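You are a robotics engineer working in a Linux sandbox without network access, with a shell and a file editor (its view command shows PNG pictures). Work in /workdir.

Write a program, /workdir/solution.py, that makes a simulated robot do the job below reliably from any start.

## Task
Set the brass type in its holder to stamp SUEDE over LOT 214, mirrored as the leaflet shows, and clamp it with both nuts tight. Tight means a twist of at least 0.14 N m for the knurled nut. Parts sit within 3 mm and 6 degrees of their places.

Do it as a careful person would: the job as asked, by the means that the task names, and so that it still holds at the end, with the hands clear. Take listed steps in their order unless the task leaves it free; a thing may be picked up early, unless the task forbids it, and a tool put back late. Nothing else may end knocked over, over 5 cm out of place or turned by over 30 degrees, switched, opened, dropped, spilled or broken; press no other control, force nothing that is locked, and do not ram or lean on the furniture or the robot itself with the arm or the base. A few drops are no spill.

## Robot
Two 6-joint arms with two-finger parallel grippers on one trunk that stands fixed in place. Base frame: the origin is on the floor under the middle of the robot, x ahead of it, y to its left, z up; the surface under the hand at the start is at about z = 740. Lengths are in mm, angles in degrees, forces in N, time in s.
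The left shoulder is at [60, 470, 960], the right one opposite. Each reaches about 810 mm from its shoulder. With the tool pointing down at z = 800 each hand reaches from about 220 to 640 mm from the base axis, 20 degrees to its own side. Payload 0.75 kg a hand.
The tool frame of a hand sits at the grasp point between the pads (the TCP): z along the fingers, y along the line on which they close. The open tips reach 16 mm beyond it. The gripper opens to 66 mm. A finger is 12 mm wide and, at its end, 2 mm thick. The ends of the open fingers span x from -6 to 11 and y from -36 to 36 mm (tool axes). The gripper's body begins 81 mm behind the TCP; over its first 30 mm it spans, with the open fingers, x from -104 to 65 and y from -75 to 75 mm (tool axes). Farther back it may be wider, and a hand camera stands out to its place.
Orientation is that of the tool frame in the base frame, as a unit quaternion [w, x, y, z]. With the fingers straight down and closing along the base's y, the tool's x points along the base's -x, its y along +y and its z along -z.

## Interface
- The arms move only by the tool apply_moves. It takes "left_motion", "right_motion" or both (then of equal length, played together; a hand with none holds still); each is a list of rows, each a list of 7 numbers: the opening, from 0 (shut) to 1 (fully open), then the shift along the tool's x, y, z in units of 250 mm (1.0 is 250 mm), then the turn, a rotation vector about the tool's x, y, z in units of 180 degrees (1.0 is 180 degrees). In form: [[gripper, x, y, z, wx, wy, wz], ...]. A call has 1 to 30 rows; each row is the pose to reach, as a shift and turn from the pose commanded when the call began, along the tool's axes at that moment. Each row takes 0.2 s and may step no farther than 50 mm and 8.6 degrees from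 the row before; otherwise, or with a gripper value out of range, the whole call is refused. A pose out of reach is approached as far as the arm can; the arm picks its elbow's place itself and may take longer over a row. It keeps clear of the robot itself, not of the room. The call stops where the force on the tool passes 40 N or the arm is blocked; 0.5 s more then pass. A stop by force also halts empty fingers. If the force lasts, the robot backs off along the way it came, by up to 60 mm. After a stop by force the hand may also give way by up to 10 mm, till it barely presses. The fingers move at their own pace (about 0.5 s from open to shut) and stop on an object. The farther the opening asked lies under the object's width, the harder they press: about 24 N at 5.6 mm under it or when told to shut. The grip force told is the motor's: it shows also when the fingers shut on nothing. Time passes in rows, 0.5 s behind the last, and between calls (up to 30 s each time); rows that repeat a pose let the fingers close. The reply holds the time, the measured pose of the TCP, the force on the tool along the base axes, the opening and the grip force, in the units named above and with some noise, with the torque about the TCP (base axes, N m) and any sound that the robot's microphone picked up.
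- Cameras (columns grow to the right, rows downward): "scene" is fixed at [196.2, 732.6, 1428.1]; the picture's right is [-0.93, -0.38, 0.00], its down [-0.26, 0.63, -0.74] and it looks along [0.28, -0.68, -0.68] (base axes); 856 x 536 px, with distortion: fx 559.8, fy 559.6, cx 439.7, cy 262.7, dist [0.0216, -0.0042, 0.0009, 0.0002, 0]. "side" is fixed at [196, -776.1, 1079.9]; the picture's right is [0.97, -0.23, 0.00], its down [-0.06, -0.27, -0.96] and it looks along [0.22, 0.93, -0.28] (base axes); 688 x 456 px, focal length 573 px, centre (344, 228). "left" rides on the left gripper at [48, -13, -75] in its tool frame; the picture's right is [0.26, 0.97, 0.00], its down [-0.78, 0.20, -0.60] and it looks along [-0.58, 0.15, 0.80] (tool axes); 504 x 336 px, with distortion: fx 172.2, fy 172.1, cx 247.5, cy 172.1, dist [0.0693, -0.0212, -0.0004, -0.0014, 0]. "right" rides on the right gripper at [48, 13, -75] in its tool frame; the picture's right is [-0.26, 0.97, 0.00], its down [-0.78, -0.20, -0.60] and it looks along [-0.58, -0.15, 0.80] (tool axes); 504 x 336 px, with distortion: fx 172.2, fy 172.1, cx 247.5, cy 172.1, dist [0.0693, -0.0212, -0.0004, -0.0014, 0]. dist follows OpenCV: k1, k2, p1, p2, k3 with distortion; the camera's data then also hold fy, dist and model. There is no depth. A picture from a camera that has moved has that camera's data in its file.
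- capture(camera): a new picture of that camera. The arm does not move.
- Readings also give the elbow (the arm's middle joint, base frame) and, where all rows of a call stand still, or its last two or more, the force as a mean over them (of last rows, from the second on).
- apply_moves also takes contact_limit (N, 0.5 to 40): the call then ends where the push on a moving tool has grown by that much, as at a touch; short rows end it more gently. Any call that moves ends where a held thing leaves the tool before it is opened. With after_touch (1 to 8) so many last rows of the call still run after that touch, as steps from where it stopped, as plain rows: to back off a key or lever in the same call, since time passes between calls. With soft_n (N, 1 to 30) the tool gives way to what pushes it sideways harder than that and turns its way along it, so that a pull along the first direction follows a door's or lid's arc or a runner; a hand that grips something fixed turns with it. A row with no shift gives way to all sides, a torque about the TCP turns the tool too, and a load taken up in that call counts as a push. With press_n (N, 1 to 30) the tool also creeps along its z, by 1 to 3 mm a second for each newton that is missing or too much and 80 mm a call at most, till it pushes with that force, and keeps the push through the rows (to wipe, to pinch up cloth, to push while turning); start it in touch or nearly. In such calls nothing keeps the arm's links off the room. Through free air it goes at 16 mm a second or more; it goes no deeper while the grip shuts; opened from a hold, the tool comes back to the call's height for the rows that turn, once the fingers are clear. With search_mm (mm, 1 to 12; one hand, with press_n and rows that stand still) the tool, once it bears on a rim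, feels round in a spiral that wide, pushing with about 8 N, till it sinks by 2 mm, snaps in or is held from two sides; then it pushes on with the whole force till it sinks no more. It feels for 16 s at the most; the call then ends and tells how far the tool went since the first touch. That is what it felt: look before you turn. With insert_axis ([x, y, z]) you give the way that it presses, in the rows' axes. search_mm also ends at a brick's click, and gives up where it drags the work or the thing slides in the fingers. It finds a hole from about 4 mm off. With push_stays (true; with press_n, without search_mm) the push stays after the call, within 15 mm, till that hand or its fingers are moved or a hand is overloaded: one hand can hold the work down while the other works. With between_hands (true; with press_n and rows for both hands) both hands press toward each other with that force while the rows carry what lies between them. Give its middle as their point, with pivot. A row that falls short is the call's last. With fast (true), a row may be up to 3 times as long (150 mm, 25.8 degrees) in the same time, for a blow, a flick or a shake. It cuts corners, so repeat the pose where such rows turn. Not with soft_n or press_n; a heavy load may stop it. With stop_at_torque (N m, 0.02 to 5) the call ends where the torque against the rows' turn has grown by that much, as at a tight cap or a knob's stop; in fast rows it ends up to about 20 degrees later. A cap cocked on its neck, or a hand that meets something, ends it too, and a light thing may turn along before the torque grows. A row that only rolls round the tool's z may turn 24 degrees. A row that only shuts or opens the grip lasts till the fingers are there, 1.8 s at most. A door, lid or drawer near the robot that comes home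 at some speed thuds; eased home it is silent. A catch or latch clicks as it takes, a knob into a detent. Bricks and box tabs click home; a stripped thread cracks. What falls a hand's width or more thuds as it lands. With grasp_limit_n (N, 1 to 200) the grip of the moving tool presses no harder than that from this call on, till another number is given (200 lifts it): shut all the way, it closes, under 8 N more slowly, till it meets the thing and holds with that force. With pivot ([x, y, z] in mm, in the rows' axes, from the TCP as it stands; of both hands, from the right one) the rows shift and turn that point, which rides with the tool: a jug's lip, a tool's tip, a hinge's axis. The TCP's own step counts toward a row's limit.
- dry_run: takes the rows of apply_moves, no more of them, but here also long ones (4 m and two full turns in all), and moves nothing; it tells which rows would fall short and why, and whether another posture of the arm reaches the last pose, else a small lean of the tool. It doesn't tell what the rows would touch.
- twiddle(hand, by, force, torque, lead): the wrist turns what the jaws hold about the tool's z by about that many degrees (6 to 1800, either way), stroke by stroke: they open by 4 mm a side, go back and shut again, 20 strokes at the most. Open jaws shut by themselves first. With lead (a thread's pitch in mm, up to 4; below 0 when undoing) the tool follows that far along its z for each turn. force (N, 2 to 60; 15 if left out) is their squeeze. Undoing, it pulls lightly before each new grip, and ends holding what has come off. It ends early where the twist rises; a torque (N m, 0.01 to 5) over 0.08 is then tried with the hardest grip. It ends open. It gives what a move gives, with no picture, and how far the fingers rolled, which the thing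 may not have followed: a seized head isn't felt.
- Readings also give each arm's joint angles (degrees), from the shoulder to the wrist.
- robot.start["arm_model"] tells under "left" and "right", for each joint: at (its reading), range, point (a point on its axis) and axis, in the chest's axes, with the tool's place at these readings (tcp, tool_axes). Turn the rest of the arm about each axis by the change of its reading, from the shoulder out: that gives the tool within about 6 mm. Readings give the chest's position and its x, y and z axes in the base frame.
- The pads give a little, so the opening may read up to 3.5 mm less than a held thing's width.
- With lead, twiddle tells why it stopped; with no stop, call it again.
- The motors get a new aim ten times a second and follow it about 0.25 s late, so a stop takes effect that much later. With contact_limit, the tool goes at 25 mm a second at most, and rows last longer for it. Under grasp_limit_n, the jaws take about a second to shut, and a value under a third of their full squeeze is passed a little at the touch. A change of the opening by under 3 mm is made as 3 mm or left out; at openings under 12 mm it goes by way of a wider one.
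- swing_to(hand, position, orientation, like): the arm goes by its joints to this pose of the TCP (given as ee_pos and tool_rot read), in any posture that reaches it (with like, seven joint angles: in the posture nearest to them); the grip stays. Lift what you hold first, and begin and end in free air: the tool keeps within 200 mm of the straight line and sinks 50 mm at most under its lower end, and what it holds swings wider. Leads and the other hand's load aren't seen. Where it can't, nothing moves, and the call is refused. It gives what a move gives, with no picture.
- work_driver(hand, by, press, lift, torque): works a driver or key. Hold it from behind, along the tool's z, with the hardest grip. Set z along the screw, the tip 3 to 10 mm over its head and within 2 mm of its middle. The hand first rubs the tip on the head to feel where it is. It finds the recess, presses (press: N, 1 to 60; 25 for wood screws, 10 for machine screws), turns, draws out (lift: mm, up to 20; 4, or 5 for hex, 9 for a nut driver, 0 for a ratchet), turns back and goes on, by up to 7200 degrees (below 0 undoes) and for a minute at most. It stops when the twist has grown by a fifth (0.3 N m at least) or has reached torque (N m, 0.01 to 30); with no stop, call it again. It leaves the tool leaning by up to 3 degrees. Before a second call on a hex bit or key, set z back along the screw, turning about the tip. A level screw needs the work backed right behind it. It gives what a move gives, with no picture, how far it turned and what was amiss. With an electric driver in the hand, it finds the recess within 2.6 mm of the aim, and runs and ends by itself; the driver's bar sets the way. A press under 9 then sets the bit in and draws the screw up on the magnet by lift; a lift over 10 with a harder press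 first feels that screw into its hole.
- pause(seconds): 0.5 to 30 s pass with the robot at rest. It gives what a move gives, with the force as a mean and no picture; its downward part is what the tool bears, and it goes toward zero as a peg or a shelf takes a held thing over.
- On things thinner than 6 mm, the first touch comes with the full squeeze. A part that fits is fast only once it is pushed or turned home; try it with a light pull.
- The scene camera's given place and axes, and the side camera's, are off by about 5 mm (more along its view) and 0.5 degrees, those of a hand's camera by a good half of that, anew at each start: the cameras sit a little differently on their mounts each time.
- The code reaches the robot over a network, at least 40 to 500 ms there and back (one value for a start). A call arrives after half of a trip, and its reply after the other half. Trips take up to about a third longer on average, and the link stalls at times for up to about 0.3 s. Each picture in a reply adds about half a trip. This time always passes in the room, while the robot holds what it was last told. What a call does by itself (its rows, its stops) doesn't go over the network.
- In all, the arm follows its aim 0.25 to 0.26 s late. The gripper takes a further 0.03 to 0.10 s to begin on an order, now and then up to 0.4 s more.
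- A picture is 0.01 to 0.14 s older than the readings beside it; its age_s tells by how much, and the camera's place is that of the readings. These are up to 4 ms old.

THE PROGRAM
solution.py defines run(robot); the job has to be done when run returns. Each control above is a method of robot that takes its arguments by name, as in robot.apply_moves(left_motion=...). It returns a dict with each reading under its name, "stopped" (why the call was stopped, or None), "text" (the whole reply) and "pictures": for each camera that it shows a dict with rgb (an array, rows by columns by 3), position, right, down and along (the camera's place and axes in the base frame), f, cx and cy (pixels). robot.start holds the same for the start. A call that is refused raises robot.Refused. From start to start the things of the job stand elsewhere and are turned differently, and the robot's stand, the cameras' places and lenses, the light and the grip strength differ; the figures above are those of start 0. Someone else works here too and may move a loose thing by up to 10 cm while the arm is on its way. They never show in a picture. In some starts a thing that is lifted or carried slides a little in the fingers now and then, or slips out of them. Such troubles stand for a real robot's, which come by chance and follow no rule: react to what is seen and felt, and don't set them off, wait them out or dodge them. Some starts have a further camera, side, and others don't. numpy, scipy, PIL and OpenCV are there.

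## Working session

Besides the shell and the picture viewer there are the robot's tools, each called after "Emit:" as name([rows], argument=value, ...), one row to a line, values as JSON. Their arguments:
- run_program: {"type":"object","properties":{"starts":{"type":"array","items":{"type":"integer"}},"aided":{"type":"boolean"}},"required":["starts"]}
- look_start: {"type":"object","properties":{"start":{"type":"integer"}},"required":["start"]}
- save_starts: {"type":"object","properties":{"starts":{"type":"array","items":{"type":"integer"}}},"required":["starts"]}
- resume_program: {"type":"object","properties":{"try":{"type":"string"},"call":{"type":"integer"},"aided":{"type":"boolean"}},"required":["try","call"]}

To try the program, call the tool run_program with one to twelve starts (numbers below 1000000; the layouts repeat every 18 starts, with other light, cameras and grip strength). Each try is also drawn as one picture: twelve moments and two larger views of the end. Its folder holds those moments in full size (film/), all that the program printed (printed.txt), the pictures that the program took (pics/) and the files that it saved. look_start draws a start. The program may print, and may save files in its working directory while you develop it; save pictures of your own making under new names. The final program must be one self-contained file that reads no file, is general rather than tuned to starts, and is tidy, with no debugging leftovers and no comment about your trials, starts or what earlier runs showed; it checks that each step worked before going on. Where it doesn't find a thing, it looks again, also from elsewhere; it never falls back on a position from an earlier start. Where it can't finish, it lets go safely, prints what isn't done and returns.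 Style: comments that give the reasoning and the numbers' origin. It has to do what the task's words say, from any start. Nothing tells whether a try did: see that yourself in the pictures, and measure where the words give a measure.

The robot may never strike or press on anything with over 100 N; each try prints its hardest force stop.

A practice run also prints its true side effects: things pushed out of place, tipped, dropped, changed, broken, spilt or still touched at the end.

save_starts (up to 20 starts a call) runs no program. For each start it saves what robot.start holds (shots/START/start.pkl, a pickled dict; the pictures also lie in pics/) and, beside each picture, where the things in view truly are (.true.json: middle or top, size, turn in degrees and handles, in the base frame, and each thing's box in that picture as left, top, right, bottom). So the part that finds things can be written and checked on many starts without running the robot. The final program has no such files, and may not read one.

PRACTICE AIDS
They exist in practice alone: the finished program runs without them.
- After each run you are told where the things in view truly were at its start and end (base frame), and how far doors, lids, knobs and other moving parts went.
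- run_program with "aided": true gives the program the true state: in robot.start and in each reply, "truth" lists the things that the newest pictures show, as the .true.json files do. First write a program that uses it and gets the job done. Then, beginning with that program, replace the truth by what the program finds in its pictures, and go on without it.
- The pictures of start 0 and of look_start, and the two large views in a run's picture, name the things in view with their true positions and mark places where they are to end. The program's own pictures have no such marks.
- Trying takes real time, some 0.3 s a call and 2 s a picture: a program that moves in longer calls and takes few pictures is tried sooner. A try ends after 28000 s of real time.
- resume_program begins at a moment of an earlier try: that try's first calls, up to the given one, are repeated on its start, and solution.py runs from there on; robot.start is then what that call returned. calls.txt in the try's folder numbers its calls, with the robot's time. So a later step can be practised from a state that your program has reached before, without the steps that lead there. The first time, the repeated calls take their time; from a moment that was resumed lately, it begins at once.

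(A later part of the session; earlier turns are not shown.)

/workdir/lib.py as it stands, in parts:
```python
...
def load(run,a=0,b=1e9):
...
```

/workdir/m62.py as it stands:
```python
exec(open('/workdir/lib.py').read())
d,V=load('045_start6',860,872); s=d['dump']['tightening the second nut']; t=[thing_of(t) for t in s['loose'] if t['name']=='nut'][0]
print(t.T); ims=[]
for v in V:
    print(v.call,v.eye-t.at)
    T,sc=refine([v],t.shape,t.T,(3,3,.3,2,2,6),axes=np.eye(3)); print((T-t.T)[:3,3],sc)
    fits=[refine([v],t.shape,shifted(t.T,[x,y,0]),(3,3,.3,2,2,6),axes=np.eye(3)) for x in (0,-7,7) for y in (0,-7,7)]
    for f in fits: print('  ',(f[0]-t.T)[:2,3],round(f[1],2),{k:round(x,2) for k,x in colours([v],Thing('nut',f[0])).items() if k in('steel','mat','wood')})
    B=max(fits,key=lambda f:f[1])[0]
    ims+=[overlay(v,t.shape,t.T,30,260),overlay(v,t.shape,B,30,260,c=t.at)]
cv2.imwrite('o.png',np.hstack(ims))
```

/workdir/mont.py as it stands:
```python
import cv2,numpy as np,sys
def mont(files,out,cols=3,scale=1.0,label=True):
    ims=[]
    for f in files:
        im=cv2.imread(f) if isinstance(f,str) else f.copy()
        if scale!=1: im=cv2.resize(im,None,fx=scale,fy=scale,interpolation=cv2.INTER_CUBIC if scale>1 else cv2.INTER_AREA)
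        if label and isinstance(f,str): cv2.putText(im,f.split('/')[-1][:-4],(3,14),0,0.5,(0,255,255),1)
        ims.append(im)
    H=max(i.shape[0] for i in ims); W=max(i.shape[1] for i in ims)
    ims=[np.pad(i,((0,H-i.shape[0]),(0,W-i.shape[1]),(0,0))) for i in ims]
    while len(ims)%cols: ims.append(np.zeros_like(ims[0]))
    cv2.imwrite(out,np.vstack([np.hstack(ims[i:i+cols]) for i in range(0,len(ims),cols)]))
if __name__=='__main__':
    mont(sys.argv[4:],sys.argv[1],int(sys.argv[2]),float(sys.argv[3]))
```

```bash
cd /workdir && cat src/50_find.py src/55_layout.py; sed -n 10,52p src/30_arm.py
```

```text
# ---------------------------------------------------------------- finding things from above

class Plan:
    """A raster over the table; rows run along y, columns along x."""

    def __init__(self, low, high, cell):
        self.cell = cell
        self.xy = np.stack(np.meshgrid(*(np.arange(a, b, cell) for a, b in zip(low, high))), -1)

    def at_height(self, z):
        return np.dstack([self.xy, np.full(self.xy.shape[:2], z)])

    def painted(self, views, material, z, screen=None):
        """The share of a material at height z; near and steep views count most."""
        points, total, weight = self.at_height(z), 0, 1e-12
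        for view in views:
            uv, sight = view.pixels(points), view.eye - points
            w = view.sees(uv) * (100 * sight[..., 2] / (sight ** 2).sum(-1)) ** 4
            if screen:
                w *= ~screen.hides(points.reshape(-1, 3), view.eye).reshape(w.shape)
            total, weight = total + w * sample(view.classes[material], uv), weight + w
        return (total / weight / 255).astype(np.float32)

    def mean_over(self, shares, outline):
        """For each cell, the mean of the shares within an outline about it."""
        half = int(abs(outline).max() / self.cell) + 1
        kernel = np.zeros((2 * half + 1, 2 * half + 1), np.uint8)
        cv2.fillPoly(kernel, [np.int32((outline / self.cell + half) * 16)], 1, shift=4)
        return cv2.filter2D(shares, -1, np.float32(kernel / kernel.sum()), borderType=cv2.BORDER_CONSTANT)

    def best_place(self, patches, yaws, allowed, z):
        """The pose at which patches (shares, weight, x0, x1, y0, y1) sum highest, and that sum."""
        best = -np.inf, None
        for degrees in yaws:
            R = about(Z, degrees)
            score = allowed * sum(weight * self.mean_over(shares, rectangle(*span) @ R[:2, :2].T)
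                                  for shares, weight, *span in patches)
            if score.max() > best[0]:
                best = score.max(), pose([*self.xy.reshape(-1, 2)[score.argmax()], z], R)
        return best[::-1]

    def spots(self, layers, allowed, least):
        """Places, best first, where a patch the size of a piece stands out in one of the layers."""
        score, ring = 0, circle(44, corners=16)
        for shares in layers:
            round_it = np.array([self.mean_over(shares, circle(10, *xy)) for xy in ring])
            strip = np.minimum(round_it[:8], round_it[8:]).max(0)       # goes on at both sides
            score = np.maximum(score, self.mean_over(shares, circle(16)) - np.maximum(round_it.mean(0), strip))
        score = cv2.GaussianBlur(score, (0, 0), 3 / self.cell)
        peaks = allowed & (score > least) & (score == ndimage.maximum_filter(score, int(24 / self.cell)))
        return list(self.xy[peaks][np.argsort(-score[peaks])])


def windows(image, size):
    """All size x size cuts of a square image, one to a row, and each one's offset in cells."""
    cuts = np.lib.stride_tricks.sliding_window_view(image, (size, size))
    steps = np.arange(len(cuts)) - (len(cuts) - 1) / 2
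    return np.float32(cuts.reshape(-1, size * size)), np.stack(np.meshgrid(steps, steps), -1).reshape(-1, 2)


def square(size, cell):
    steps = (np.arange(size) - (size - 1) / 2) * cell
    return np.dstack([*np.meshgrid(steps, steps), np.zeros((size, size))])


# ---- types, by their glyphs

def face_picture(views, T, size, cell):
    """How pale the plane of a type's face is, averaged over the views that show it."""
    points, total, weight = apply(T, square(size, cell) + FACE * Z), 0, 1e-9
    for view in views:
        uv, sight = view.pixels(points), view.eye - T[:3, 3]
        w = view.sees(uv) * max(100 * sight @ T[:3, 2] / (sight @ sight), 0) ** 4
        total, weight = total + w * (sample(view.rgb, uv) @ [0, 1, -0.6]), weight + w
    return total / weight


@functools.lru_cache(None)
def stencil(name, degrees, size, cell):
    """A glyph with zero mean and unit norm over its face, and that face."""
    R, drawn = about(Z, degrees)[:2, :2], []
    for loops in (GLYPHS[name], [rectangle(0.9 - WIDTH[name] / 2, WIDTH[name] / 2 - 0.9, -7.3, 7.3)]):
        fine = np.zeros((6 * size, 6 * size), np.float32)
        cv2.fillPoly(fine, [np.int32((loop @ R.T / cell + size / 2) * 6) for loop in loops], 1)
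        drawn.append(cv2.resize(cv2.GaussianBlur(fine, (0, 0), 2 / cell), (size, size),
                                interpolation=cv2.INTER_AREA).ravel())
    glyph, face = drawn[0], np.float32(drawn[1] > 0.5)
    return unit((glyph - glyph @ face / face.sum()) * face), face


def likeness(cuts, choices, size, cell):
    """Correlation of each cut with each (name, degrees); faint pictures count less."""
    glyphs, faces = (np.array(a).T for a in zip(*(stencil(*c, size, cell) for c in choices)))
    area = faces.sum(0)
    return cuts @ glyphs / np.sqrt(cuts ** 2 @ faces - (cuts @ faces) ** 2 / area + 5 ** 2 * area)


def glyph_match(views, name, T):
    return likeness(face_picture(views, T, 56, 0.4).reshape(1, -1), [(name, 0)], 56, 0.4).item()


def read_face(views, T, yaws, freedom):
    """The type whose face lies in the plane of T's and within 9 mm of it, scored by its glyph."""
    choices = [(name, degrees) for name in SORTS for degrees in yaws]
    cuts, offsets = windows(face_picture(views, T, 56, 0.75), 32)
    scores = likeness(cuts, choices, 32, 0.75)
    found = []
    for k in np.argsort(-scores.max(0))[:6]:
        name, degrees = choices[k]
        guess = T @ pose([*offsets[scores[:, k].argmax()] * 0.75, 0], about(Z, degrees))
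        for flip in (0, 180) if name == "S" else (0,):      # an S nearly fits upside down
            fitted = refine(views, SHAPES[name], guess @ pose(R=about(Z, flip)), freedom, (3, 2, 2, 2))[0]
            found.append(Thing(name, fitted, score=glyph_match(views, name, fitted)))
    return max(found, key=lambda thing: thing.score)


# ---- anything in any posture, by its outline

def resting_ups(shape):
    """The directions, in its own axes, that point up when a shape lies on a flat top."""
    if len(shape.parts) == 1:
        return [Z, X]
    foot, body = shape.parts
    return [Z, X, unit(np.array([0, body.z1 - foot.z1, -(FOOT - BODY) / 2])), -Z]


def resting(shape, up, xy, ground, degrees=0):
    """The pose with that direction up and the lowest point on the ground."""
    axis = np.cross(up, Z) if abs(up[2]) < 0.999 else X
    R = about(Z, degrees) @ turn(unit(axis) * np.arccos(np.clip(up[2], -1, 1)))
    return pose([*xy, ground - (shape.corners @ up).min()], R)


def leaning_ups(shape):
    """Further directions, about 22 degrees apart; a half turn about z changes no outline."""
    if len(shape.parts) == 1:
        return [about(Y, a) @ Z for a in (22, 45, 68)]
    return [about(Z, b) @ about(Y, a) @ Z for a, count in ((22, 3), (45, 6), (68, 8), (90, 8), (112, 8), (135, 4))
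            for b in np.arange(count) * 180 / count]


def colours(views, thing):
    """The share of each material on a thing, over the views that show it."""
    points = np.vstack([solid.mean(0) + k * (solid - solid.mean(0)) for solid in thing.solids for k in (0.4, 0.7)])
    pixels = [view.pixels(points) for view in views]
    pixels = [(view, uv[view.sees(uv)]) for view, uv in zip(views, pixels)]
    count = 255 * max(sum(len(uv) for _, uv in pixels), 1)
    return {material: sum(sample(view.classes[material], uv).sum() for view, uv in pixels if len(uv)) / count
            for material in views[0].classes}


def looks_like(views, thing):
    share = colours(views, thing)
    return {"type": share["gold"] > 0.15 and share["brass"] > 0.4,
            "nut": share["steel"] > 0.5 and share["gold"] < 0.15,
            "spacer": share["grey"] > 0.2 and share["gold"] < 0.15,
            "bar": max(share["blue"], share["mat"]) > 0.6}[thing.kind]


def outline_scores(views, shape, material, poses):
    """How well each pose's outline, shifted by up to 10 mm, covers the material; and the shifts."""
    centre, size, cell, scores = poses[0][:3, 3], 48, 1.25, 0
    corners = [np.array([apply(T, part.corners) for T in poses]) for part in shape.parts]
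    bar = 0.3 if material == "grey" else 0.5        # the spacer's sides mirror the mat
    for view in views:
        uv, eye = view.pixels(square(size + 16, cell) + centre), view.eye - centre
        shares = (sample(view.classes[material], uv) / 255 - bar) * view.sees(uv)
        cuts, offsets = windows(shares * unit(eye)[2], size)
        drawn = np.zeros((len(poses), size, size), np.uint8)
        for part in corners:
            sight = part - view.eye
            flat = (eye[:2] - sight[..., :2] * eye[2] / sight[..., 2:]) / cell + (size - 1) / 2
            for canvas, points in zip(drawn, np.int32(flat * 16)):
                cv2.fillConvexPoly(canvas, cv2.convexHull(points), 1, shift=4)
        scores = scores + cuts @ np.float32(drawn.reshape(len(poses), -1).T)
    return scores, offsets * cell


def find_posture(views, name, xy, grounds):
    """A nut, the spacer or an unread type near xy, however it lies; scored by its edges."""
    shapes = list(BLANKS.values()) if name == "type" else [SHAPES[name]]
    material = {"type": "brass", "spacer": "grey", "nut": "steel"}[name]
    typical, found = shapes[len(shapes) // 2], []
    for ups, keep in ((resting_ups(typical), 5), (leaning_ups(typical), 4)):
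        level = len(ups) == len(resting_ups(typical))
        poses = [resting(typical, up, xy, ground, degrees)
                 for ground in grounds for up in ups for degrees in range(0, 360, 15)]
        scores, offsets = outline_scores(views, typical, material, poses)
        chosen = []
        for k in np.argsort(-scores.max(0)):
            guess = shifted(poses[k], [*offsets[scores[:, k].argmax()], 0])
            if all(abs(guess[:3, :3] - T[:3, :3])[:, 2].max() > 0.3 or abs(guess[2, 3] - T[2, 3]) > 8
                   or (name != "nut" and abs(guess[:3, 0] @ T[:3, 0]) < 0.92) for T in chosen):
                chosen.append(guess)
                if len(chosen) == keep:
                    break
        for guess, shape in itertools.product(chosen, shapes):
            up = guess[2, :3]
            guess = shifted(guess, Z * ((typical.corners @ up).min() - (shape.corners @ up).min()))
            T, score = refine(views, shape, guess, FLAT if level else LOOSE, axes=np.eye(3))
            found.append(Thing(name, T, shape, score * (1 if level else 0.85)))
    return max(found, key=lambda thing: thing.score)


# ---------------------------------------------------------------- the bench's layout

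def leaflet_shape():
    """An A3 sheet that leans back by 16 degrees, as a wedge: x back, y up, z along its edge."""
    wedge = Prism(np.array([[-4.0, 0], [140, 0], [140, 300], [78, 300]]), -213, 213)
    return Shape([wedge], [wedge.edges(50)])


class Layout:
    """The mat and what stays where it is on it, found in pictures from above."""

    def __init__(self, views):
        eyes = np.array([view.eye for view in views])
        plan = Plan(eyes.min(0)[:2] - [120, 200], eyes.max(0)[:2] + [420, 200], 2.0)
        x, y = plan.xy.transpose(2, 0, 1)

        mat = plan.painted(views, "mat", MAT_Z)
        parts, _ = ndimage.label(ndimage.binary_opening(mat > 0.6, iterations=2))
        areas = np.bincount(parts.ravel())
        cells = plan.xy[(areas[parts] > 0.1 * areas[1:].max(initial=0)) & (parts > 0)]
        if len(cells) < 10000:
            raise Trouble("the mat is not in view")
        self.low, self.high = np.percentile(cells, [0.3, 99.7], axis=0) + [[-1], [1]]
        self.middle = (self.low + self.high) / 2
        on_mat = (abs(plan.xy - self.middle) < (self.high - self.low) / 2).all(-1)

        # The leaflet's white front edge is 420 mm long, with mat before it and at both ends.
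        paper = plan.painted(views, "grey", MAT_Z + 3)
        front, score = plan.best_place(
            [(paper, 1, 0, 14, -210, 210), (paper, -1, -12, 0, -210, 210),
             (paper, -0.25, 0, 14, 210, 230), (paper, -0.25, 0, 14, -230, -210)],
            np.arange(-15, 15.1), on_mat & (x > self.middle[0]), MAT_Z)
        if score < 0.4:
            raise Trouble("the leaflet is not in view")
        self.leaflet = Thing("leaflet", front @ pose(R=about(X, 90)), leaflet_shape())
        self.front = front

        wood = plan.painted(views, "wood", BOARD_TOP, self.leaflet)
        self.boards = []
        for side in (1, -1):
            T, score = plan.best_place([(wood, 1, -55, 55, -106, 106)], np.arange(-15, 15.1),
                                       on_mat & ((y - self.middle[1]) * side > 0), BOARD_TOP)
            if score > 0.6:
                board = box(-55, 55, -106, 106, MAT_Z - BOARD_TOP, 0)
                shape = Shape([board], [outline_marks(board.outline, 0, 5)])
                self.boards.append(Thing("board", refine(views, shape, T, FLAT)[0], shape))

        # The wall, and the neighbours' places: low things in front, their leaflets behind.
        (x0, y0), (x1, y1) = self.low, self.high
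        blocks = [box(x1, x1 + 300, y0 - 600, y1 + 600, 0, 2000)]
        for start, end in ((y0 - 600, y0 - 75), (y1 + 55, y1 + 600)):
            blocks += [box(x0, x1, start, end, 0, MAT_Z + 60), box(x0 + 300, x1, start, end, 0, MAT_Z + 320)]
        self.fixtures = [self.leaflet, *self.boards,
                         *(Thing("room", np.eye(4), Shape([b], [b.edges(999)])) for b in blocks)]

    def workspace(self, plan, beyond=0):
        """The cells on the mat, or just beside it, that the leaflet leaves free."""
        local = apply(inv(self.front), plan.at_height(MAT_Z))
        return ((plan.xy > self.low + [6, -beyond]).all(-1) & (plan.xy < self.high - [30, -beyond]).all(-1)
                & ((local[..., 0] < -12) | (abs(local[..., 1]) > 220)))

    def inside_board(self, xy):
        """How far points lie within a board's outline; negative outside."""
        return np.max([-board.beside(xy) for board in self.boards] + [np.full(np.shape(xy)[:-1], -99)], axis=0)

    def find_holder(self, views):
        plan = Plan(self.low, self.high, 2.0)
        red, grey = (plan.painted(views, name, HOLDER_TOP, self.leaflet) for name in ("red", "grey"))
        T, score = plan.best_place([(red, 1, -40, 40, -43, -35), (grey, 0.5, -95, 95, -30, 38)],
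                                   range(0, 360, 5), self.workspace(plan), HOLDER_TOP)
        T, match = refine(views, SHAPES["holder"], T, FLAT)
        return Thing("holder", T, score=match) if score > 0.6 else None

    def find_bar(self, views):
        """On its rest, on the mat or on the holder, whichever fits best."""
        plan, found = Plan(self.low, self.high, 2.0), []
        for z, freedom in ((BAR_ON_REST, FLAT), (MAT_Z + 5, LOOSE), (HOLDER_TOP + 16, LOOSE)):
            blue = plan.painted(views, "blue", z, self.leaflet)
            T, score = plan.best_place([(blue, 2, -95, 95, -10, 10), (blue, -1, -105, 105, -20, 20)],
                                       range(0, 180, 3), self.workspace(plan), z)
            T, match = refine(views, SHAPES["bar"], T, freedom, (9, 6, 5, 4, 3, 2, 2))
            if score > 0.4:
                found.append(Thing("bar", T, score=match * (1 if freedom is FLAT else 0.85)))
        return max(found, key=lambda bar: bar.score, default=None)
TRUNK_X = 180.0     # by dry_run, the robot keeps its hands ahead of x = 171 at the most
# Small turns, the smallest first.
TWISTS = np.array([turn(v) for v in sorted(rad(list(itertools.product(np.arange(-3, 4) * 0.6, repeat=3))), key=norm)])


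def joint_frames(shoulder, q):
    """Tool pose, and each joint's axis and a point on it."""
    heading = turn(Z * q[0])
    elbow = shoulder + heading @ [np.sin(q[1] + CRANK), 0, np.cos(q[1] + CRANK)] * UPPER
    fore = heading @ turn(Y * (q[1] + q[2] - np.pi / 2))
    wrist = elbow + fore[:, 0] * FOREARM
    hand = fore @ turn(X * q[3]) @ turn(Y * q[4])
    R = (hand @ turn(X * q[5]))[:, ::-1] * [-1, 1, 1]
    axes = np.array([Z, heading[:, 1], heading[:, 1], fore[:, 0], hand[:, 1], hand[:, 0]])
    points = np.array([shoulder, shoulder, elbow, wrist, wrist, wrist])
    return pose(wrist + hand[:, 0] * HAND, R), axes, points


def solve_joints(shoulder, T):
    """Elbow-up joint angles for tool poses (..., 4, 4); NaN where out of reach."""
    R = T[..., :3, :3]
    wrist = T[..., :3, 3] - R[..., 2] * HAND - shoulder
    out, span = norm(wrist[..., :2], axis=-1), norm(wrist, axis=-1)
    cosine = (UPPER ** 2 + span ** 2 - FOREARM ** 2) / (2 * UPPER * span)
    upper = np.arctan2(out, wrist[..., 2]) - np.arccos(np.where(cosine < 1, cosine, np.nan))
    fore = np.arctan2(out - UPPER * np.sin(upper), wrist[..., 2] - UPPER * np.cos(upper))
    heading = np.arctan2(wrist[..., 1], wrist[..., 0])
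    c, s = np.cos(heading), np.sin(heading)
    ahead = np.stack([c * np.sin(fore), s * np.sin(fore), np.cos(fore)], -1)
    side = np.stack([-s, c, 0 * c], -1)
    M = np.stack([ahead, side, np.cross(ahead, side)], -2) @ R
    return np.stack([heading, upper - CRANK, fore - upper + CRANK,
                     np.arctan2(M[..., 1, 2], -M[..., 2, 2]), np.arccos(M[..., 0, 2].clip(-1, 1)),
                     np.arctan2(M[..., 0, 1], -M[..., 0, 0])], -1)


def weight_torques(q):
    """Rough gravity torque on each joint (N m), for links of 0.8, 0.7 and 0.9 kg."""
    q1, q2, q3, q4 = (q[..., j] for j in range(1, 5))
    level, steep = np.sin(q1 + q2), -np.cos(q1 + q2)
    hand = 0.79 * (level * np.cos(q4) - steep * np.cos(q3) * np.sin(q4))
    elbow = 3.68 * level + hand
    return np.stack([0 * q1, 6.0 * np.sin(q1 + CRANK) + elbow, elbow,
```

```bash
cd /workdir && python3 m62.py; cat lib.py; grep -n "" runs/045_start6/say.txt | tail -40 | cut -c1-220
```

```text
[[  0.    -0.97   0.24 434.52]
 [ -0.    -0.24  -0.97 190.91]
 [  1.    -0.    -0.   750.76]
 [  0.     0.     0.     1.  ]]
863 [ -37.43 -266.6   101.84]
[0. 0. 0.] 0.0
   [0. 0.] 0.0 {'mat': 0.0, 'steel': 0.0, 'wood': 0.0}
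   [ 0. -7.] 0.0 {'mat': 0.0, 'steel': 0.0, 'wood': 0.0}
   [0. 7.] 0.0 {'mat': 0.0, 'steel': 0.0, 'wood': 0.0}
   [-7.  0.] 0.0 {'mat': 0.0, 'steel': 0.0, 'wood': 0.0}
   [-7. -7.] 0.0 {'mat': 0.0, 'steel': 0.0, 'wood': 0.0}
   [-7.  7.] 0.0 {'mat': 0.0, 'steel': 0.0, 'wood': 0.0}
   [7. 0.] 0.0 {'mat': 0.0, 'steel': 0.0, 'wood': 0.0}
   [ 7. -7.] 0.0 {'mat': 0.0, 'steel': 0.0, 'wood': 0.0}
   [7. 7.] 0.0 {'mat': 0.0, 'steel': 0.0, 'wood': 0.0}
867 [  9.02  17.82 145.14]
[ 0.09 -1.04 -0.02] 0.4583416649607347
   [ 0.09 -1.04] 0.46 {'mat': np.float64(0.08), 'steel': np.float64(0.99), 'wood': np.float64(0.0)}
   [ 2.78 -9.65] 0.26 {'mat': np.float64(1.0), 'steel': np.float64(0.13), 'wood': np.float64(0.0)}
   [-1.09  5.11] 0.73 {'mat': np.float64(0.01), 'steel': np.float64(1.0), 'wood': np.float64(0.0)}
   [-6.62 -1.3 ] 0.35 {'mat': np.float64(0.39), 'steel': np.float64(0.77), 'wood': np.float64(0.0)}
   [ -6.44 -10.76] 0.24 {'mat': np.float64(0.94), 'steel': np.float64(0.13), 'wood': np.float64(0.0)}
   [-8.57  3.93] 0.52 {'mat': np.float64(0.49), 'steel': np.float64(0.64), 'wood': np.float64(0.0)}
   [6.52 1.15] 0.37 {'mat': np.float64(0.36), 'steel': np.float64(0.89), 'wood': np.float64(0.0)}
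   [ 8.95 -7.8 ] 0.29 {'mat': np.float64(1.0), 'steel': np.float64(0.11), 'wood': np.float64(0.0)}
   [4.09 5.95] 0.73 {'mat': np.float64(0.08), 'steel': np.float64(0.97), 'wood': np.float64(0.0)}
870 [-14.31   8.12 148.03]
[ 0.84 -0.28 -0.01] 0.411457343464856
   [ 0.84 -0.28] 0.41 {'mat': np.float64(0.04), 'steel': np.float64(1.0), 'wood': np.float64(0.0)}
   [ 1.  -9.3] 0.3 {'mat': np.float64(0.96), 'steel': np.float64(0.4), 'wood': np.float64(0.0)}
   [-0.91  5.25] 0.71 {'mat': np.float64(0.02), 'steel': np.float64(0.99), 'wood': np.float64(0.0)}
   [-7.13 -1.57] 0.42 {'mat': np.float64(0.46), 'steel': np.float64(0.75), 'wood': np.float64(0.0)}
   [ -5.73 -11.12] 0.34 {'mat': np.float64(0.99), 'steel': np.float64(0.23), 'wood': np.float64(0.0)}
   [-8.04  4.09] 0.61 {'mat': np.float64(0.48), 'steel': np.float64(0.72), 'wood': np.float64(0.0)}
   [7.86 1.12] 0.3 {'mat': np.float64(0.43), 'steel': np.float64(0.71), 'wood': np.float64(0.0)}
   [ 7.68 -8.18] 0.27 {'mat': np.float64(0.99), 'steel': np.float64(0.27), 'wood': np.float64(0.0)}
   [6.71 6.39] 0.68 {'mat': np.float64(0.25), 'steel': np.float64(0.85), 'wood': np.float64(0.0)}
872 [ 19.75 -30.97 134.03]
[ 0.48  0.28 -0.  ] 0.4122173242731879
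   [0.48 0.28] 0.41 {'mat': np.float64(0.24), 'steel': np.float64(0.88), 'wood': np.float64(0.0)}
   [ 0.8  -7.22] 0.2 {'mat': np.float64(0.99), 'steel': np.float64(0.32), 'wood': np.float64(0.0)}
   [-2.19  7.79] 0.21 {'mat': np.float64(0.0), 'steel': np.float64(0.42), 'wood': np.float64(0.26)}
   [-5.98 -0.35] 0.23 {'mat': np.float64(0.41), 'steel': np.float64(0.79), 'wood': np.float64(0.0)}
   [-5.88 -5.74] 0.16 {'mat': np.float64(0.84), 'steel': np.float64(0.43), 'wood': np.float64(0.0)}
   [-7.91  8.95] 0.22 {'mat': np.float64(0.08), 'steel': np.float64(0.24), 'wood': np.float64(0.45)}
   [ 4.94 -0.57] 0.29 {'mat': np.float64(0.53), 'steel': np.float64(0.67), 'wood': np.float64(0.0)}
   [ 6.47 -7.86] 0.14 {'mat': np.float64(1.0), 'steel': np.float64(0.31), 'wood': np.float64(0.0)}
   [4.99 6.69] 0.18 {'mat': np.float64(0.07), 'steel': np.float64(0.64), 'wood': np.float64(0.08)}
import glob,pickle,sys,json,time
for f in sorted(glob.glob('/workdir/src/[0-9]*.py')): exec(compile(open(f).read(),f,'exec'))
from mont import mont
say=print; truth_miss=lambda *a:''; checkpoint=lambda *a:0
np.set_printoptions(precision=2,suppress=True,linewidth=170)
def load(run,a=0,b=1e9):
    f=sorted(glob.glob(f'/workdir/runs/{run}/log.pkl'))[-1]; d=pickle.load(open(f,'rb')); V=[]
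    caps=[i for i,l in enumerate(d['log']) if l[0]=='capture']
    files=sorted(glob.glob(f[:-7]+'pics/*.png'),key=lambda s:int(s.split('/')[-1].split('_')[0])); files=dict(zip(caps[::-1],files[::-1]))
    for m in d['views']:
        if not a<=m['call']<=b: continue
        p=d['log'][m['call']][2]['pictures'][m['arm']]
        v=View(p if 'rgb' in p else dict(p,rgb=cv2.imread(files[m['call']])[...,::-1]),m['gains']); v.__dict__.update(m); v.tool=v.T@inv(v.cam); V.append(v.without(finger_solids(v.tool,v.gap)))
    return d,V
def bgr(a): return np.ascontiguousarray(np.clip(a,0,255).astype(np.uint8)[...,::-1])
def rect(v,T,x0,x1,y0,y1,s,img=None):
    """plane z=0 of frame T, x to the right, y up"""
    xs,ys=np.arange(x0,x1,s)+s/2,np.arange(y1,y0,-s)-s/2
    P=np.stack([*np.meshgrid(xs,ys),np.zeros((len(ys),len(xs)))],-1)
    return cv2.remap(v.rgb if img is None else img,v.pixels(apply(T,P)).astype(np.float32),None,cv2.INTER_CUBIC)
def gridded(im,x0,x1,y0,y1,s,step=10,gam=1.0,lines=False):
    im=bgr(255*(np.clip(im,0,255)/255)**gam)
    for x in range(int(np.ceil(x0/step))*step,int(x1),step):
        u=int((x-x0)/s); cv2.line(im,(u,0),(u,im.shape[0] if lines else 14),(0,200,255) if x==0 else (0,200,0),1); cv2.putText(im,str(x),(u+1,10),0,.33,(0,0,255))
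    for y in range(int(np.ceil(y0/step))*step,int(y1),step):
        u=int((y1-y)/s); cv2.line(im,(0,u),(im.shape[1] if lines else 14,u),(0,200,255) if y==0 else (0,200,0),1); cv2.putText(im,str(y),(0,u-1),0,.33,(0,0,255))
    return im
def stack(vs,T,x0,x1,y0,y1,s,pw=2):
    acc=0;W=0
    xs,ys=np.arange(x0,x1,s)+s/2,np.arange(y1,y0,-s)-s/2
    P=apply(T,np.stack([*np.meshgrid(xs,ys),np.zeros((len(ys),len(xs)))],-1))
    for v in vs:
        uv=v.pixels(P).astype(np.float32); d=v.eye-P; r=norm(d,axis=-1)
        w=v.sees(uv)*(np.maximum(d@T[:3,2],0)/r**2*100)**pw
        acc=acc+w[...,None]*cv2.remap(v.rgb,uv,None,cv2.INTER_CUBIC); W=W+w
    return (acc/(W[...,None]+1e-9)).astype(np.float32)
def facing(v,c,half=24,n=160):
    """virtual upright camera aimed at c"""
    d=unit(c-v.eye); r=unit(np.cross(d,Z)); u=np.cross(r,d)
    return rect(v,pose(c,np.array([r,u,-d]).T),-half,half,-half,half,2*half/n)
def overlay(v,shape,T,half=22,n=220,gam=.7,c=None):
    c=T[:3,3] if c is None else c
    d=unit(c-v.eye); r=unit(np.cross(d,Z)); u=np.cross(r,d); F=pose(c,np.array([r,u,-d]).T)
    im=bgr(255*(np.clip(rect(v,F,-half,half,-half,half,2*half/n),0,255)/255)**gam)
    if shape is None: return im
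    m=shape.marks[~shape.hides(shape.marks[:,:3],apply(inv(T),v.eye))]
    P=apply(inv(F)@T,m[:,:3]); e=apply(inv(F),v.eye); P=P[:,:2]*e[2]/(e[2]-P[:,2:])
    for x,y in P:
        i,j=int((half-y)*n/2/half),int((x+half)*n/2/half)
        if 0<=i<n and 0<=j<n: im[i,j]=(0,0,255) if n<200 else (0,255,0)
    return im
def groups(run):
    d,V=load(run); G={}
    for v in V:
        if v.tag: G.setdefault(tuple(v.tag[1]),[]).append(v)
    out=[]
    for t in d['dump']['truth']:
        c=np.array(t['centre'])+d['dump']['off']
        vs=[v for k in G for v in G[k] if v.tag[0]==t['name'] and norm(np.array(k)-c)<(3 if t['size'][0]<100 else 100)]
        out.append((t,c,vs))
    return out,V
def thing_of(t):
    if t is None: return None
    if t['name'] in SHAPES: return Thing(t['name'],t['T'],score=t['score'])
    parts=[Prism(*p) for p in t['parts']]
    return Thing(t['name'],t['T'],Shape(parts,[p.edges(5) if t['name']=='type' else p.edges(200) for p in parts]),t['score'])
def bench_of(d,key='state',robot=None):
    s=d['dump'][key]
    class R: start=d['log'][0][2] if 'arm_model' in d['log'][0][2] and len(d['log'][0][2].get('pictures',()))>1 else pickle.load(open('/workdir/shots/0/start.pkl','rb'))
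    b=Job(robot or R)
    for a,f,si in zip(b.arms,s['fits'],s['sight']): a.fit=f.copy(); a.sightings=list(si)
    L=b.layout=Layout.__new__(Layout); L.__dict__.update(s['layout']); L.fixtures=[thing_of(t) for t in L.fixtures]
    L.leaflet=L.fixtures[0]; L.boards=[t for t in L.fixtures if t.name=='board']
    b.holder,b.rest=(thing_of(s[k]) for k in ('holder','rest'))
    b.loose=[thing_of(t) for t in s['loose']]; b.fitted=[thing_of(t) for t in s['fitted']]
    return b
421:[929 2144s]   spot nut [434.26 205.32] False
422:[932 2170s]   confirm nut [-0.74  5.22  0.  ] 0.72 True true[-0.23  4.58  0.78] yaw 85 tilt 92/90
423:[935 2191s]   confirm nut [1.13 9.33 0.  ] 0.68 True true[ 0.89 13.91  0.78] yaw 85 tilt 90/90
424:[937 2204s]   confirm nut [-3.15 -4.47  0.02] 0.24 False true[-2.25  9.44  0.8 ] yaw 86 tilt 91/90
425:[937 2204s] TROUBLE the nut is not where it was expected
426:[951 2239s]   spot nut [435.7  192.25] ('nut', array([434.35, 190.78, 750.78]), 90, np.float64(0.52))
427:[951 2239s]   spot nut [434.64 205.35] False
428:[953 2260s]   confirm nut [-1.03  5.25  0.  ] 0.72 True true[-0.43  4.59  0.78] yaw 85 tilt 92/90
429:[956 2281s]   confirm nut [0.48 9.28 0.  ] 0.68 True true[ 0.05 13.87  0.78] yaw 85 tilt 90/90
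430:[958 2294s]   confirm nut [-3.03 -0.25  0.01] 0.26 False true[-2.98 13.63  0.79] yaw 83 tilt 90/90
431:[958 2294s] TROUBLE the nut is not where it was expected
432:[973 2329s]   spot nut [433.7  192.25] ('nut', array([433.99, 190.73, 750.78]), 90, np.float64(0.47))
433:[973 2329s]   spot nut [493.7  202.25] False
434:[973 2329s]   spot nut [433.79 205.32] False
435:[975 2352s]   confirm nut [-0.49  5.39  0.  ] 0.73 True true[-0.25  4.68  0.78] yaw 85 tilt 92/90
436:[978 2373s]   confirm nut [0.92 9.28 0.  ] 0.68 True true[ 0.68 13.96  0.79] yaw 85 tilt 91/90
437:[980 2386s]   confirm nut [-3.74 -0.39  0.01] 0.25 False true[-3.07 13.57  0.79] yaw 84 tilt 91/90
438:[980 2386s] TROUBLE the nut is not where it was expected
439:[994 2418s]   spot nut [433.7  192.25] ('nut', array([434.23, 190.87, 750.76]), 90, np.float64(0.43))
440:[994 2418s]   spot nut [393.7  126.25] False
441:[994 2418s]   spot nut [434.42 205.4 ] False
442:[996 2441s]   confirm nut [-0.45  5.18  0.  ] 0.71 True true[0.04 4.61 0.77] yaw 85 tilt 88/90
443:[999 2460s]   confirm nut [0.6  9.31 0.  ] 0.68 True true[ 0.64 13.92  0.77] yaw 85 tilt 89/90
444:[1001 2474s]   confirm nut [-3.64 -0.31  0.01] 0.24 False true[-3.   13.61  0.77] yaw 83 tilt 90/90
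445:[1001 2474s] TROUBLE the nut is not where it was expected
446:[1015 2505s]   spot nut [433.7  192.25] ('nut', array([434.72, 190.83, 750.8 ]), 90, np.float64(0.44))
447:[1015 2505s]   spot nut [434.38 205.36] False
448:[1017 2526s]   confirm nut [-1.17  5.22  0.  ] 0.72 True true[-0.19  4.61  0.8 ] yaw 85 tilt 89/90
449:[1020 2546s]   confirm nut [1.32 9.48 0.  ] 0.67 True true[ 1.13 14.08  0.8 ] yaw 85 tilt 90/90
450:[1023 2563s]   confirm nut [-3.12 -4.36  0.02] 0.25 False true[-1.99  9.72  0.83] yaw 86 tilt 90/90
451:[1023 2563s] TROUBLE the nut is not where it was expected
452:[1038 2600s]   spot nut [433.7  192.25] ('nut', array([434.64, 190.63, 750.78]), 90, np.float64(0.46))
453:[1038 2600s]   spot nut [399.7  286.25] False
454:[1038 2600s]   spot nut [485.7  202.25] False
455:[1038 2600s]   spot nut [434.87 205.52] False
456:[1040 2621s]   confirm nut [-1.35  5.41  0.  ] 0.71 True true[-0.46  4.6   0.79] yaw 85 tilt 88/90
457:[1043 2642s]   confirm nut [0.82 9.3  0.  ] 0.68 True true[ 0.35 13.9   0.79] yaw 85 tilt 90/90
458:[1046 2660s]   confirm nut [-3.38 -0.25  0.01] 0.24 False true[-3.03 13.65  0.79] yaw 82 tilt 90/90
459:[1046 2660s] TROUBLE the nut is not where it was expected
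460:[1049 2669s] END cpu 349 MB 514
```

```bash
cd /workdir && cat m60.py; python3 m60.py 2>&1 | tail -40; cat calls.py summ.py
```

```text
exec(open('/workdir/lib.py').read())
import os,re
def things(rep):
    th=rep.get('truth') or []
    return th['things'] if isinstance(th,dict) else th
for f in sorted(glob.glob('runs/0[3-9]*/log.pkl')):
    if int(f[5:8])<int(sys.argv[1]): continue
    try: d=pickle.load(open(f,'rb'))
    except Exception: continue
    for i,(n,kw,rep) in enumerate(d['log']):
        if 'left the tool' in (rep.get('stopped') or ''):
            h='left' if 'left_motion' in kw else 'right'
            j=i-1
            while d['log'][j][0]=='capture': j-=1
            p0=np.array(d['log'][j][2][h+'_ee_pos']); p1=np.array(rep[h+'_ee_pos'])
            A,B=things(d['log'][i-1][2]),things(d['log'][min(i+2,len(d['log'])-1)][2])
            w,x,y,z=rep[h+'_tool_rot']; R=Rotation.from_quat([x,y,z,w]).as_matrix()
            mv=[(t['name'],t['centre'],t['tilt']) for t in B if all(norm(np.array(t['centre'])-u['centre'])>2 for u in A) and 'centre' in t]
            print(f[5:-8],i,re.search(r'row \d+',rep['stopped']).group(),'of',len(kw[h+'_motion']),p0,p1,'tz',R[:,2],'tx',R[:,0],'grip',d['log'][j][2][h+'_grip_force'],mv[:2], 'thud' in rep['text'])
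Traceback (most recent call last):
  File "/workdir/m60.py", line 7, in <module>
    if int(f[5:8])<int(sys.argv[1]): continue
                       ~~~~~~~~^^^
IndexError: list index out of range
# calls.py run a b [pic.png]: readings of calls a..b, and their pictures
exec(open('/workdir/lib.py').read())
a,b=int(sys.argv[2]),int(sys.argv[3]); d,V=load(sys.argv[1],a,b)
for i,(n,kw,rep) in enumerate(d['log']):
    if a<=i<=b and n!='capture':
        h=kw.get('hand') or ('left' if 'left_motion' in kw else 'right')
        print(i,n[:5],h[0],len(kw.get(h+'_motion',[])),rep['time_s'],rep[h+'_ee_pos'],'F',rep[h+'_wrist_force'],rep[h+'_finger_gap'],(rep['stopped'] or '')[:150])
vs=[v for v in V if a<=v.call<=b][:6]; print([v.call for v in vs])
if vs:
    s=1 if len(vs)<3 else .66
    ims=[cv2.resize(bgr(255*(np.clip(v.rgb,0,255)/255)**.8),None,fx=s,fy=s,interpolation=cv2.INTER_AREA) for v in vs]
    while len(ims)>3 and len(ims)%3: ims.append(0*ims[0])
    cv2.imwrite('o.png',np.vstack([np.hstack(ims[i:i+3]) for i in range(0,len(ims),3)]))
import sys,re,glob,os
import numpy as np
def summ(d):
    L=open(d+'/say.txt').read().splitlines() if os.path.exists(d+'/say.txt') else []
    pr=open(d+'/printed.txt').read().strip()
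    print('==',os.path.basename(d),L[-1].split(']')[0]+']' if L else '',pr[:300])
    step=''
    for i,l in enumerate(L):
        if 'STEP' in l or 'PIECE' in l: step=l.split('] ')[1]
        if 'TROUBLE' in l: print('  ',step[5:22],'|',l[:170])
        if 'Traceback' in l: print('\n'.join(L[i:][-7:]))
        if '  bar [' in l and len([x for x in L[:i] if '  bar [' in x]): print('  ',l[:110])
        if 'force stop' in l: print('  ',step[5:22],'|',l)
        m=re.search(r'load (\S+) \[ *(\S+) +(\S+) +(\S+) *\]',l)
        if m and abs(float(m.group(4)))>1.1: print('  ',re.sub(' +',' ',l)[:130])
        if 'twists [' in l: print('  ',re.sub(' +',' ',l)[-70:])
    def col(key,pat):
        return [float(m.group(1)) for l in L if key in l for m in [re.search(pat,l)] if m]
    f=lambda v:f'{min(v):.2f}' if v else '-'
    print('   min scores: load',f(col('  load ',r'\] ([\d.]+) gap')),'holder',f(col('  holder ',r' ([-\d.]+) \[(?:True|False)')),
          'nut',f(col('  nut [',r'\] ([-\d.]+)(?: true|\s*$)')),'| spots',sum('  spot ' in l for l in L),'grasps',sum('  grasp ' in l for l in L),'overs',sum('  over ' in l for l in L),'strokes',sum('  stroke ' in l for l in L))
for a in sys.argv[1:]:
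    for d in sorted(glob.glob(f'runs/{a}*'),key=lambda s:int(s.split('start')[1])): summ(d)
```

```bash
cd /workdir && awk -F'[][ ]' '$2>=105 && $2<=170' runs/045_start3/say.txt | cut -c1-200; sed -n 108,135p runs/045_start3/calls.txt | cut -c1-200
```

```text
[107 274s]   slide [0.01 0.76 2.63 0.47 2.69 0.47] 0.75
[107 274s]   load U [-0.04 -0.05  0.03] [ 0.16  0.   -0.08] 0.75 gap 15.2 true[-0.41 -0.47  0.18] yaw 0 tilt 0/0
[107 274s]   holder [-0.07 -0.18] -0.01 0.81 [True]
[109 278s]   slide [-0.    0.76  2.65  0.43  4.63  0.34] 0.76
[109 278s]   load U [-0.    0.04  0.  ] [-0.   -0.02 -0.01] 0.76 gap 15.2 true[ 0.    0.12 -0.71] yaw 0 tilt 0/0
[109 278s]   holder [0.25 0.17] 0.05 0.74 [False]
[112 285s]   over [-8.08  0.37 10.31] down [-8.94  0.11  0.19] trim [ 0.37 -0.44 -0.06]
[113 288s] TROUBLE the left arm was stopped: out of reach
[116 294s] TROUBLE the left hand does not come clear
[119 301s] TROUBLE the left hand does not come clear
[122 307s] TROUBLE the left hand does not come clear
[125 313s] TROUBLE the left hand does not come clear
[138 344s]   spot type [335.29 326.47] False
[138 344s]   spot type [330.31 324.37] False
[138 344s] PIECE U
[140 347s]   confirm U [-0.03  0.05 -0.  ] 0.97 True true[-0.33 -0.42 -0.11] yaw 0 tilt 0/0
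[144 358s]   grasp U left lean 23 width 16.0 gap 15.2 final True [-0.59  0.44  0.12]
[145 358s]   load U [ 0.43 -0.19  0.07] [-0.08 -0.02 -0.04] 0.78 gap 15.2 true[0.27 0.72 0.21] yaw 0 tilt 0/0
[148 367s]   slide [0.01 0.79 2.72 0.45 2.83 0.44] 0.78
[148 367s]   load U [-0.03 -0.06  0.02] [ 0.13  0.01 -0.09] 0.78 gap 15.2 true[0.06 0.08 0.48] yaw 0 tilt 0/0
[148 367s]   holder [-0.23 -0.24] -0.12 0.81 [True]
[150 370s]   slide [0.02 0.75 2.65 0.45 4.47 0.35] 0.75
[150 370s]   load U [-0.03  0.05  0.03] [-0.03 -0.03 -0.01] 0.75 gap 15.2 true[0.26 0.07 0.28] yaw 0 tilt 0/1
[150 370s]   holder [ 0.07 -0.35] -0.03 0.76 [False]
[152 375s]   over [-7.53 -0.45 10.26] down [-6.28  0.31  4.67] trim [0. 0. 0.]
[153 378s] TROUBLE the left arm was stopped: out of reach
[156 385s] TROUBLE the left hand does not come clear
[170 415s]   spot type [333.29 322.47] False
[170 415s]   spot type [329.53 323.96] False
[170 415s] PIECE U
108 277.7 s apply_moves
109 278.0 s capture
110 280.8 s apply_moves
111 283.3 s apply_moves
112 285.4 s apply_moves
113 287.7 s apply_moves
114 290.1 s apply_moves
115 292.3 s apply_moves
116 294.3 s apply_moves
117 296.2 s apply_moves
118 298.5 s apply_moves
119 300.6 s apply_moves
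120 302.7 s apply_moves
121 304.6 s apply_moves
122 306.7 s apply_moves
123 308.8 s apply_moves
124 311.1 s apply_moves
125 313.0 s apply_moves
126 314.1 s swing_to
127 319.2 s apply_moves
128 322.5 s apply_moves
129 325.3 s apply_moves
130 327.0 s apply_moves
131 329.1 s apply_moves
132 330.2 s swing_to
133 333.1 s apply_moves
134 333.4 s capture
135 338.0 s apply_moves
```

```bash
cd /workdir && python3 m60.py 35 2>&1 | tail -30 | cut -c1-330; python3 calls.py 045_start3 110 131; python3 - <<'E'
import pickle
d=pickle.load(open('/workdir/runs/045_start3/log.pkl','rb'))
for i in (113,114,115,116):
    n,kw,rep=d['log'][i]; print(i,kw,'\n',rep['text'][:600],'\n',rep['left_joint angles'])
E
```

```text
035_start7 460 row 4 of 9 [336.2 204.9 798.8] [335.5 205.7 802.1] tz [-0.05 -0.04 -1.  ] tx [-1.   -0.01  0.05] grip 32.1 [('clamp bar', [400.0, 203.0, 767.0], 0)] False
036_start1 190 row 9 of 9 [447.3 265.  768.6] [448.9 264.  822.6] tz [-0.02 -0.03 -1.  ] tx [-0.42 -0.91  0.04] grip 33.0 [('brass type', [415.0, 215.0, 751.0], 90)] False
036_start1 315 row 8 of 9 [661.8 394.5 766.7] [661.7 394.2 819.5] tz [ 0.19 -0.08 -0.98] tx [-0.13 -0.99  0.05] grip 32.9 [('brass type', [738.0, 337.0, 750.0], 99)] False
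042_start1 113 row 8 of 9 [349.9  20.2 769. ] [350.2  20.8 825.3] tz [-0.05 -0.   -1.  ] tx [-0.07  1.    0.  ] grip 32.8 [('brass type', [392.0, 14.0, 750.0], 90)] False
042_start1 272 row 7 of 8 [414.1  -9.3 776.7] [414.4 -10.5 822.5] tz [ 0.2  -0.07 -0.98] tx [ 0.96 -0.2   0.21] grip 32.9 [('brass type', [367.0, 8.0, 747.0], 90)] False
042_start5 470 row 6 of 9 [356.1 317.4 766.4] [357.9 318.8 817.9] tz [ 0.11 -0.07 -0.99] tx [ 0.52 -0.84  0.12] grip 32.2 [('brass type', [366.0, 318.0, 753.0], 0)] False
043_start17 614 row 3 of 4 [500.   -7.2 795.3] [500.3  -6.1 800.1] tz [ 0.11  0.19 -0.97] tx [-0.35 -0.91 -0.22] grip 0.0 [] False
045_start3 381 row 9 of 9 [364.1 -52.6 766.2] [364.1 -52.4 822.1] tz [ 0.08 -0.23 -0.97] tx [-0.2   0.95 -0.24] grip 33.1 [('brass type', [104.0, -139.0, 54.0], 99)] True
045_start6 432 row 10 of 30 [459.5 327.3 815.8] [476.3 264.5 831.1] tz [ 0.04  0.08 -1.  ] tx [-0.64  0.77  0.04] grip 32.7 [('clamp bar', [460.0, 268.0, 752.0], 180)] False
110 apply l 8 280.8 [508.4, -3.8, 791.8] F [-22.4, 19.6, 1.3] 15.2 
111 apply l 8 283.3 [509.3, -4.3, 792.0] F [-21.5, 17.8, 2.7] 15.2 
112 apply l 6 285.4 [508.8, -3.5, 781.9] F [-19.5, 19.0, 5.1] 15.2 
113 apply l 7 287.7 [510.9, -11.0, 781.5] F [13.9, -10.8, 9.6] 15.2 
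114 apply l 8 290.1 [504.7, -4.6, 807.6] F [14.2, -12.3, -1.5] 15.2 
115 apply l 6 292.3 [503.0, -3.8, 810.0] F [-15.3, 15.1, -1.2] 15.2 
116 apply l 5 294.3 [501.2, -3.1, 810.9] F [5.9, -4.8, -1.4] 15.2 
117 apply l 5 296.2 [499.1, -1.3, 810.0] F [-11.3, 11.0, -3.1] 15.2 
118 apply l 6 298.5 [495.1, 0.2, 807.6] F [-5.3, 5.6, -2.4] 15.2 
119 apply l 6 300.6 [492.5, 1.9, 808.0] F [16.3, -15.1, -1.7] 15.2 
120 apply l 6 302.7 [489.8, 2.0, 811.8] F [-2.3, 2.0, -1.1] 15.2 
121 apply l 5 304.6 [487.0, 3.0, 808.4] F [16.2, -14.6, -0.7] 15.2 
122 apply l 6 306.7 [483.4, 5.0, 807.7] F [5.4, -6.5, -3.3] 15.2 
123 apply l 6 308.8 [480.2, 6.7, 810.2] F [14.8, -15.4, -0.5] 15.2 
124 apply l 6 311.1 [479.5, 5.9, 818.1] F [-16.4, 17.4, -0.9] 15.2 
125 apply l 5 313.0 [479.3, 4.4, 821.5] F [-6.8, 7.7, 1.5] 15.2 
126 swing l 0 314.1 [479.0, 4.0, 821.5] F [-7.9, 8.4, -2.5] 15.2 
127 apply l 21 319.2 [343.4, 344.9, 821.8] F [1.0, 0.8, -1.7] 15.2 
128 apply l 12 322.5 [344.2, 341.3, 767.8] F [2.3, 2.3, 11.5] 15.2 
129 apply l 4 325.3 [345.6, 340.7, 768.2] F [2.7, -0.6, 0.7] 23.2 
130 apply l 4 327.0 [343.2, 353.2, 794.3] F [10.0, -3.3, -8.3] 23.2 
131 apply l 6 329.1 [343.2, 353.9, 811.4] F [4.2, 0.4, -3.2] 23.2 
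[]
113 {'left_motion': [[0.0, -0.0038, 0.0005, -0.0054, -0.0014, 0.0003, -0.0015], [0.0, -0.0098, 0.0015, -0.0021, -0.0015, 0.0002, -0.0014], [0.0, -0.0158, 0.0026, 0.0013, -0.0016, 0.0001, -0.0012], [0.0, -0.0218, 0.0037, 0.0046, -0.0017, 0.0001, -0.0011], [0.0, -0.0277, 0.0048, 0.008, -0.0018, -0.0, -0.001], [0.0, -0.0336, 0.0058, 0.0113, -0.002, -0.0001, -0.001], [0.0, -0.0394, 0.0069, 0.0146, -0.0021, -0.0002, -0.001]]} 
 time_s: 287.7
left_ee_pos: [510.9, -11.0, 781.5]
left_tool_rot: [0.14, 0.64, 0.747, -0.113]
left_wrist_force: [13.9, -10.8, 9.6]
left_moment: [0.45, 0.27, -0.06]
left_finger_gap: 15.2
left_grip_force: 33.2
left_joint angles: [43.2, 70.9, 0.0, 25.6, 13.0, 67.2, -41.3]
left_elbow: [281.0, 261.9, 1001.9]
left hand out of reach, approached as far as the arm can: row 7 (row 7: joint 2 at its end (1 is at the shoulder); short by 3.0 mm and 0.0 degrees)
right_ee_pos: [284.2, -385.9, 932.9]
right_tool_rot: [0.02, 0.007, 1.0, 0.016]
right_wrist_force: [2.4, 1.2, -1.1]
right_moment: [0.05, -0.01, -0.05] 
 [43.2, 70.9, 0.0, 25.6, 13.0, 67.2, -41.3]
114 {'left_motion': [[0.0, -0.0243, 0.0085, -0.0496, -0.0028, -0.0036, 0.0009], [0.0, -0.033, 0.0053, -0.0883, -0.0028, -0.0035, 0.0009], [0.0, -0.041, 0.003, -0.127, -0.0031, -0.0032, -0.0], [0.0, -0.0491, 0.0007, -0.1658, -0.0035, -0.0029, 0.0], [0.0, -0.0578, -0.0024, -0.2045, -0.0035, -0.0028, -0.0001], [0.0, -0.0578, -0.0024, -0.2045, -0.0035, -0.0028, -0.0001], [0.0, -0.0578, -0.0024, -0.2045, -0.0035, -0.0028, -0.0001], [0.0, -0.0381, -0.0101, -0.1548, -0.0001, 0.0001, -0.0003]]} 
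 time_s: 290.1
left_ee_pos: [504.7, -4.6, 807.6]
left_tool_rot: [0.133, 0.64, 0.749, -0.109]
left_wrist_force: [14.2, -12.3, -1.5]
left_moment: [0.32, 0.16, -0.07]
left_finger_gap: 15.2
left_grip_force: 33.5
left_joint angles: [43.3, 65.0, 0.0, 32.1, 12.6, 67.3, -41.0]
left_elbow: [276.1, 265.9, 1033.1]
right_ee_pos: [284.1, -385.8, 933.1]
right_tool_rot: [0.02, 0.007, 1.0, 0.017]
right_wrist_force: [2.9, 0.8, -1.4]
right_moment: [0.02, 0.02, 0.0]
right_finger_gap: 65.7
right_grip_force: 0.0
right_joint angles: [19.7, -18.9, 0.0, 134.7, 1.2, 61.4, 19.9]
right_elbow: [21.9, -484.1, 1263.0]
left  
 [43.3, 65.0, 0.0, 32.1, 12.6, 67.3, -41.0]
115 {'left_motion': [[0.0, -0.0094, 0.0036, -0.0153, -0.0046, -0.0015, 0.0007], [0.0, -0.0187, 0.0037, -0.0415, -0.0047, -0.0014, 0.0005], [0.0, -0.028, 0.0038, -0.0676, -0.0048, -0.0014, 0.0003], [0.0, -0.028, 0.0038, -0.0676, -0.0048, -0.0014, 0.0003], [0.0, -0.028, 0.0038, -0.0676, -0.0048, -0.0014, 0.0003], [0.0, 0.0082, -0.0082, -0.004, 0.0009, 0.005, -0.0011]]} 
 time_s: 292.3
left_ee_pos: [503.0, -3.8, 810.0]
left_tool_rot: [0.128, 0.638, 0.752, -0.105]
left_wrist_force: [-15.3, 15.1, -1.2]
left_moment: [-0.14, -0.34, 0.06]
left_finger_gap: 15.2
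left_grip_force: 32.8
left_joint angles: [43.5, 65.1, 0.0, 31.4, 12.0, 68.6, -40.1]
left_elbow: [275.0, 265.1, 1032.9]
right_ee_pos: [284.1, -385.8, 933.2]
right_tool_rot: [0.021, 0.006, 1.0, 0.017]
right_wrist_force: [1.8, 1.4, -2.2]
right_moment: [-0.01, 0.0, -0.03]
right_finger_gap: 65.7
right_grip_force: 0.1
right_joint angles: [19.7, -18.9, 0.0, 134.7, 1.2, 61.4, 19.9]
right_elbow: [21.9, -484.1, 1263.0]
 
 [43.5, 65.1, 0.0, 31.4, 12.0, 68.6, -40.1]
116 {'left_motion': [[0.0, -0.0166, 0.0054, -0.0219, -0.0051, -0.0021, -0.0004], [0.0, -0.0316, 0.0053, -0.0664, -0.0053, -0.002, -0.0007], [0.0, -0.0316, 0.0053, -0.0664, -0.0053, -0.002, -0.0007], [0.0, -0.0316, 0.0053, -0.0664, -0.0053, -0.002, -0.0007], [0.0, 0.0036, -0.0063, -0.0023, 0.0004, 0.0044, -0.002]]} 
 time_s: 294.3
left_ee_pos: [501.2, -3.1, 810.9]
left_tool_rot: [0.122, 0.638, 0.754, -0.101]
left_wrist_force: [5.9, -4.8, -1.4]
left_moment: [0.18, 0.04, 0.01]
left_finger_gap: 15.2
left_grip_force: 32.7
left_joint angles: [43.7, 65.0, 0.0, 31.1, 11.4, 69.4, -39.5]
left_elbow: [275.0, 265.1, 1032.9]
right_ee_pos: [284.1, -385.8, 933.2]
right_tool_rot: [0.021, 0.006, 1.0, 0.017]
right_wrist_force: [2.7, 0.4, -1.2]
right_moment: [0.02, 0.03, -0.03]
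right_finger_gap: 65.7
right_grip_force: 0.1
right_joint angles: [19.7, -18.9, 0.0, 134.7, 1.2, 61.4, 19.9]
right_elbow: [21.9, -484.1, 1263.0]
left 
 [43.7, 65.0, 0.0, 31.1, 11.4, 69.4, -39.5]
```

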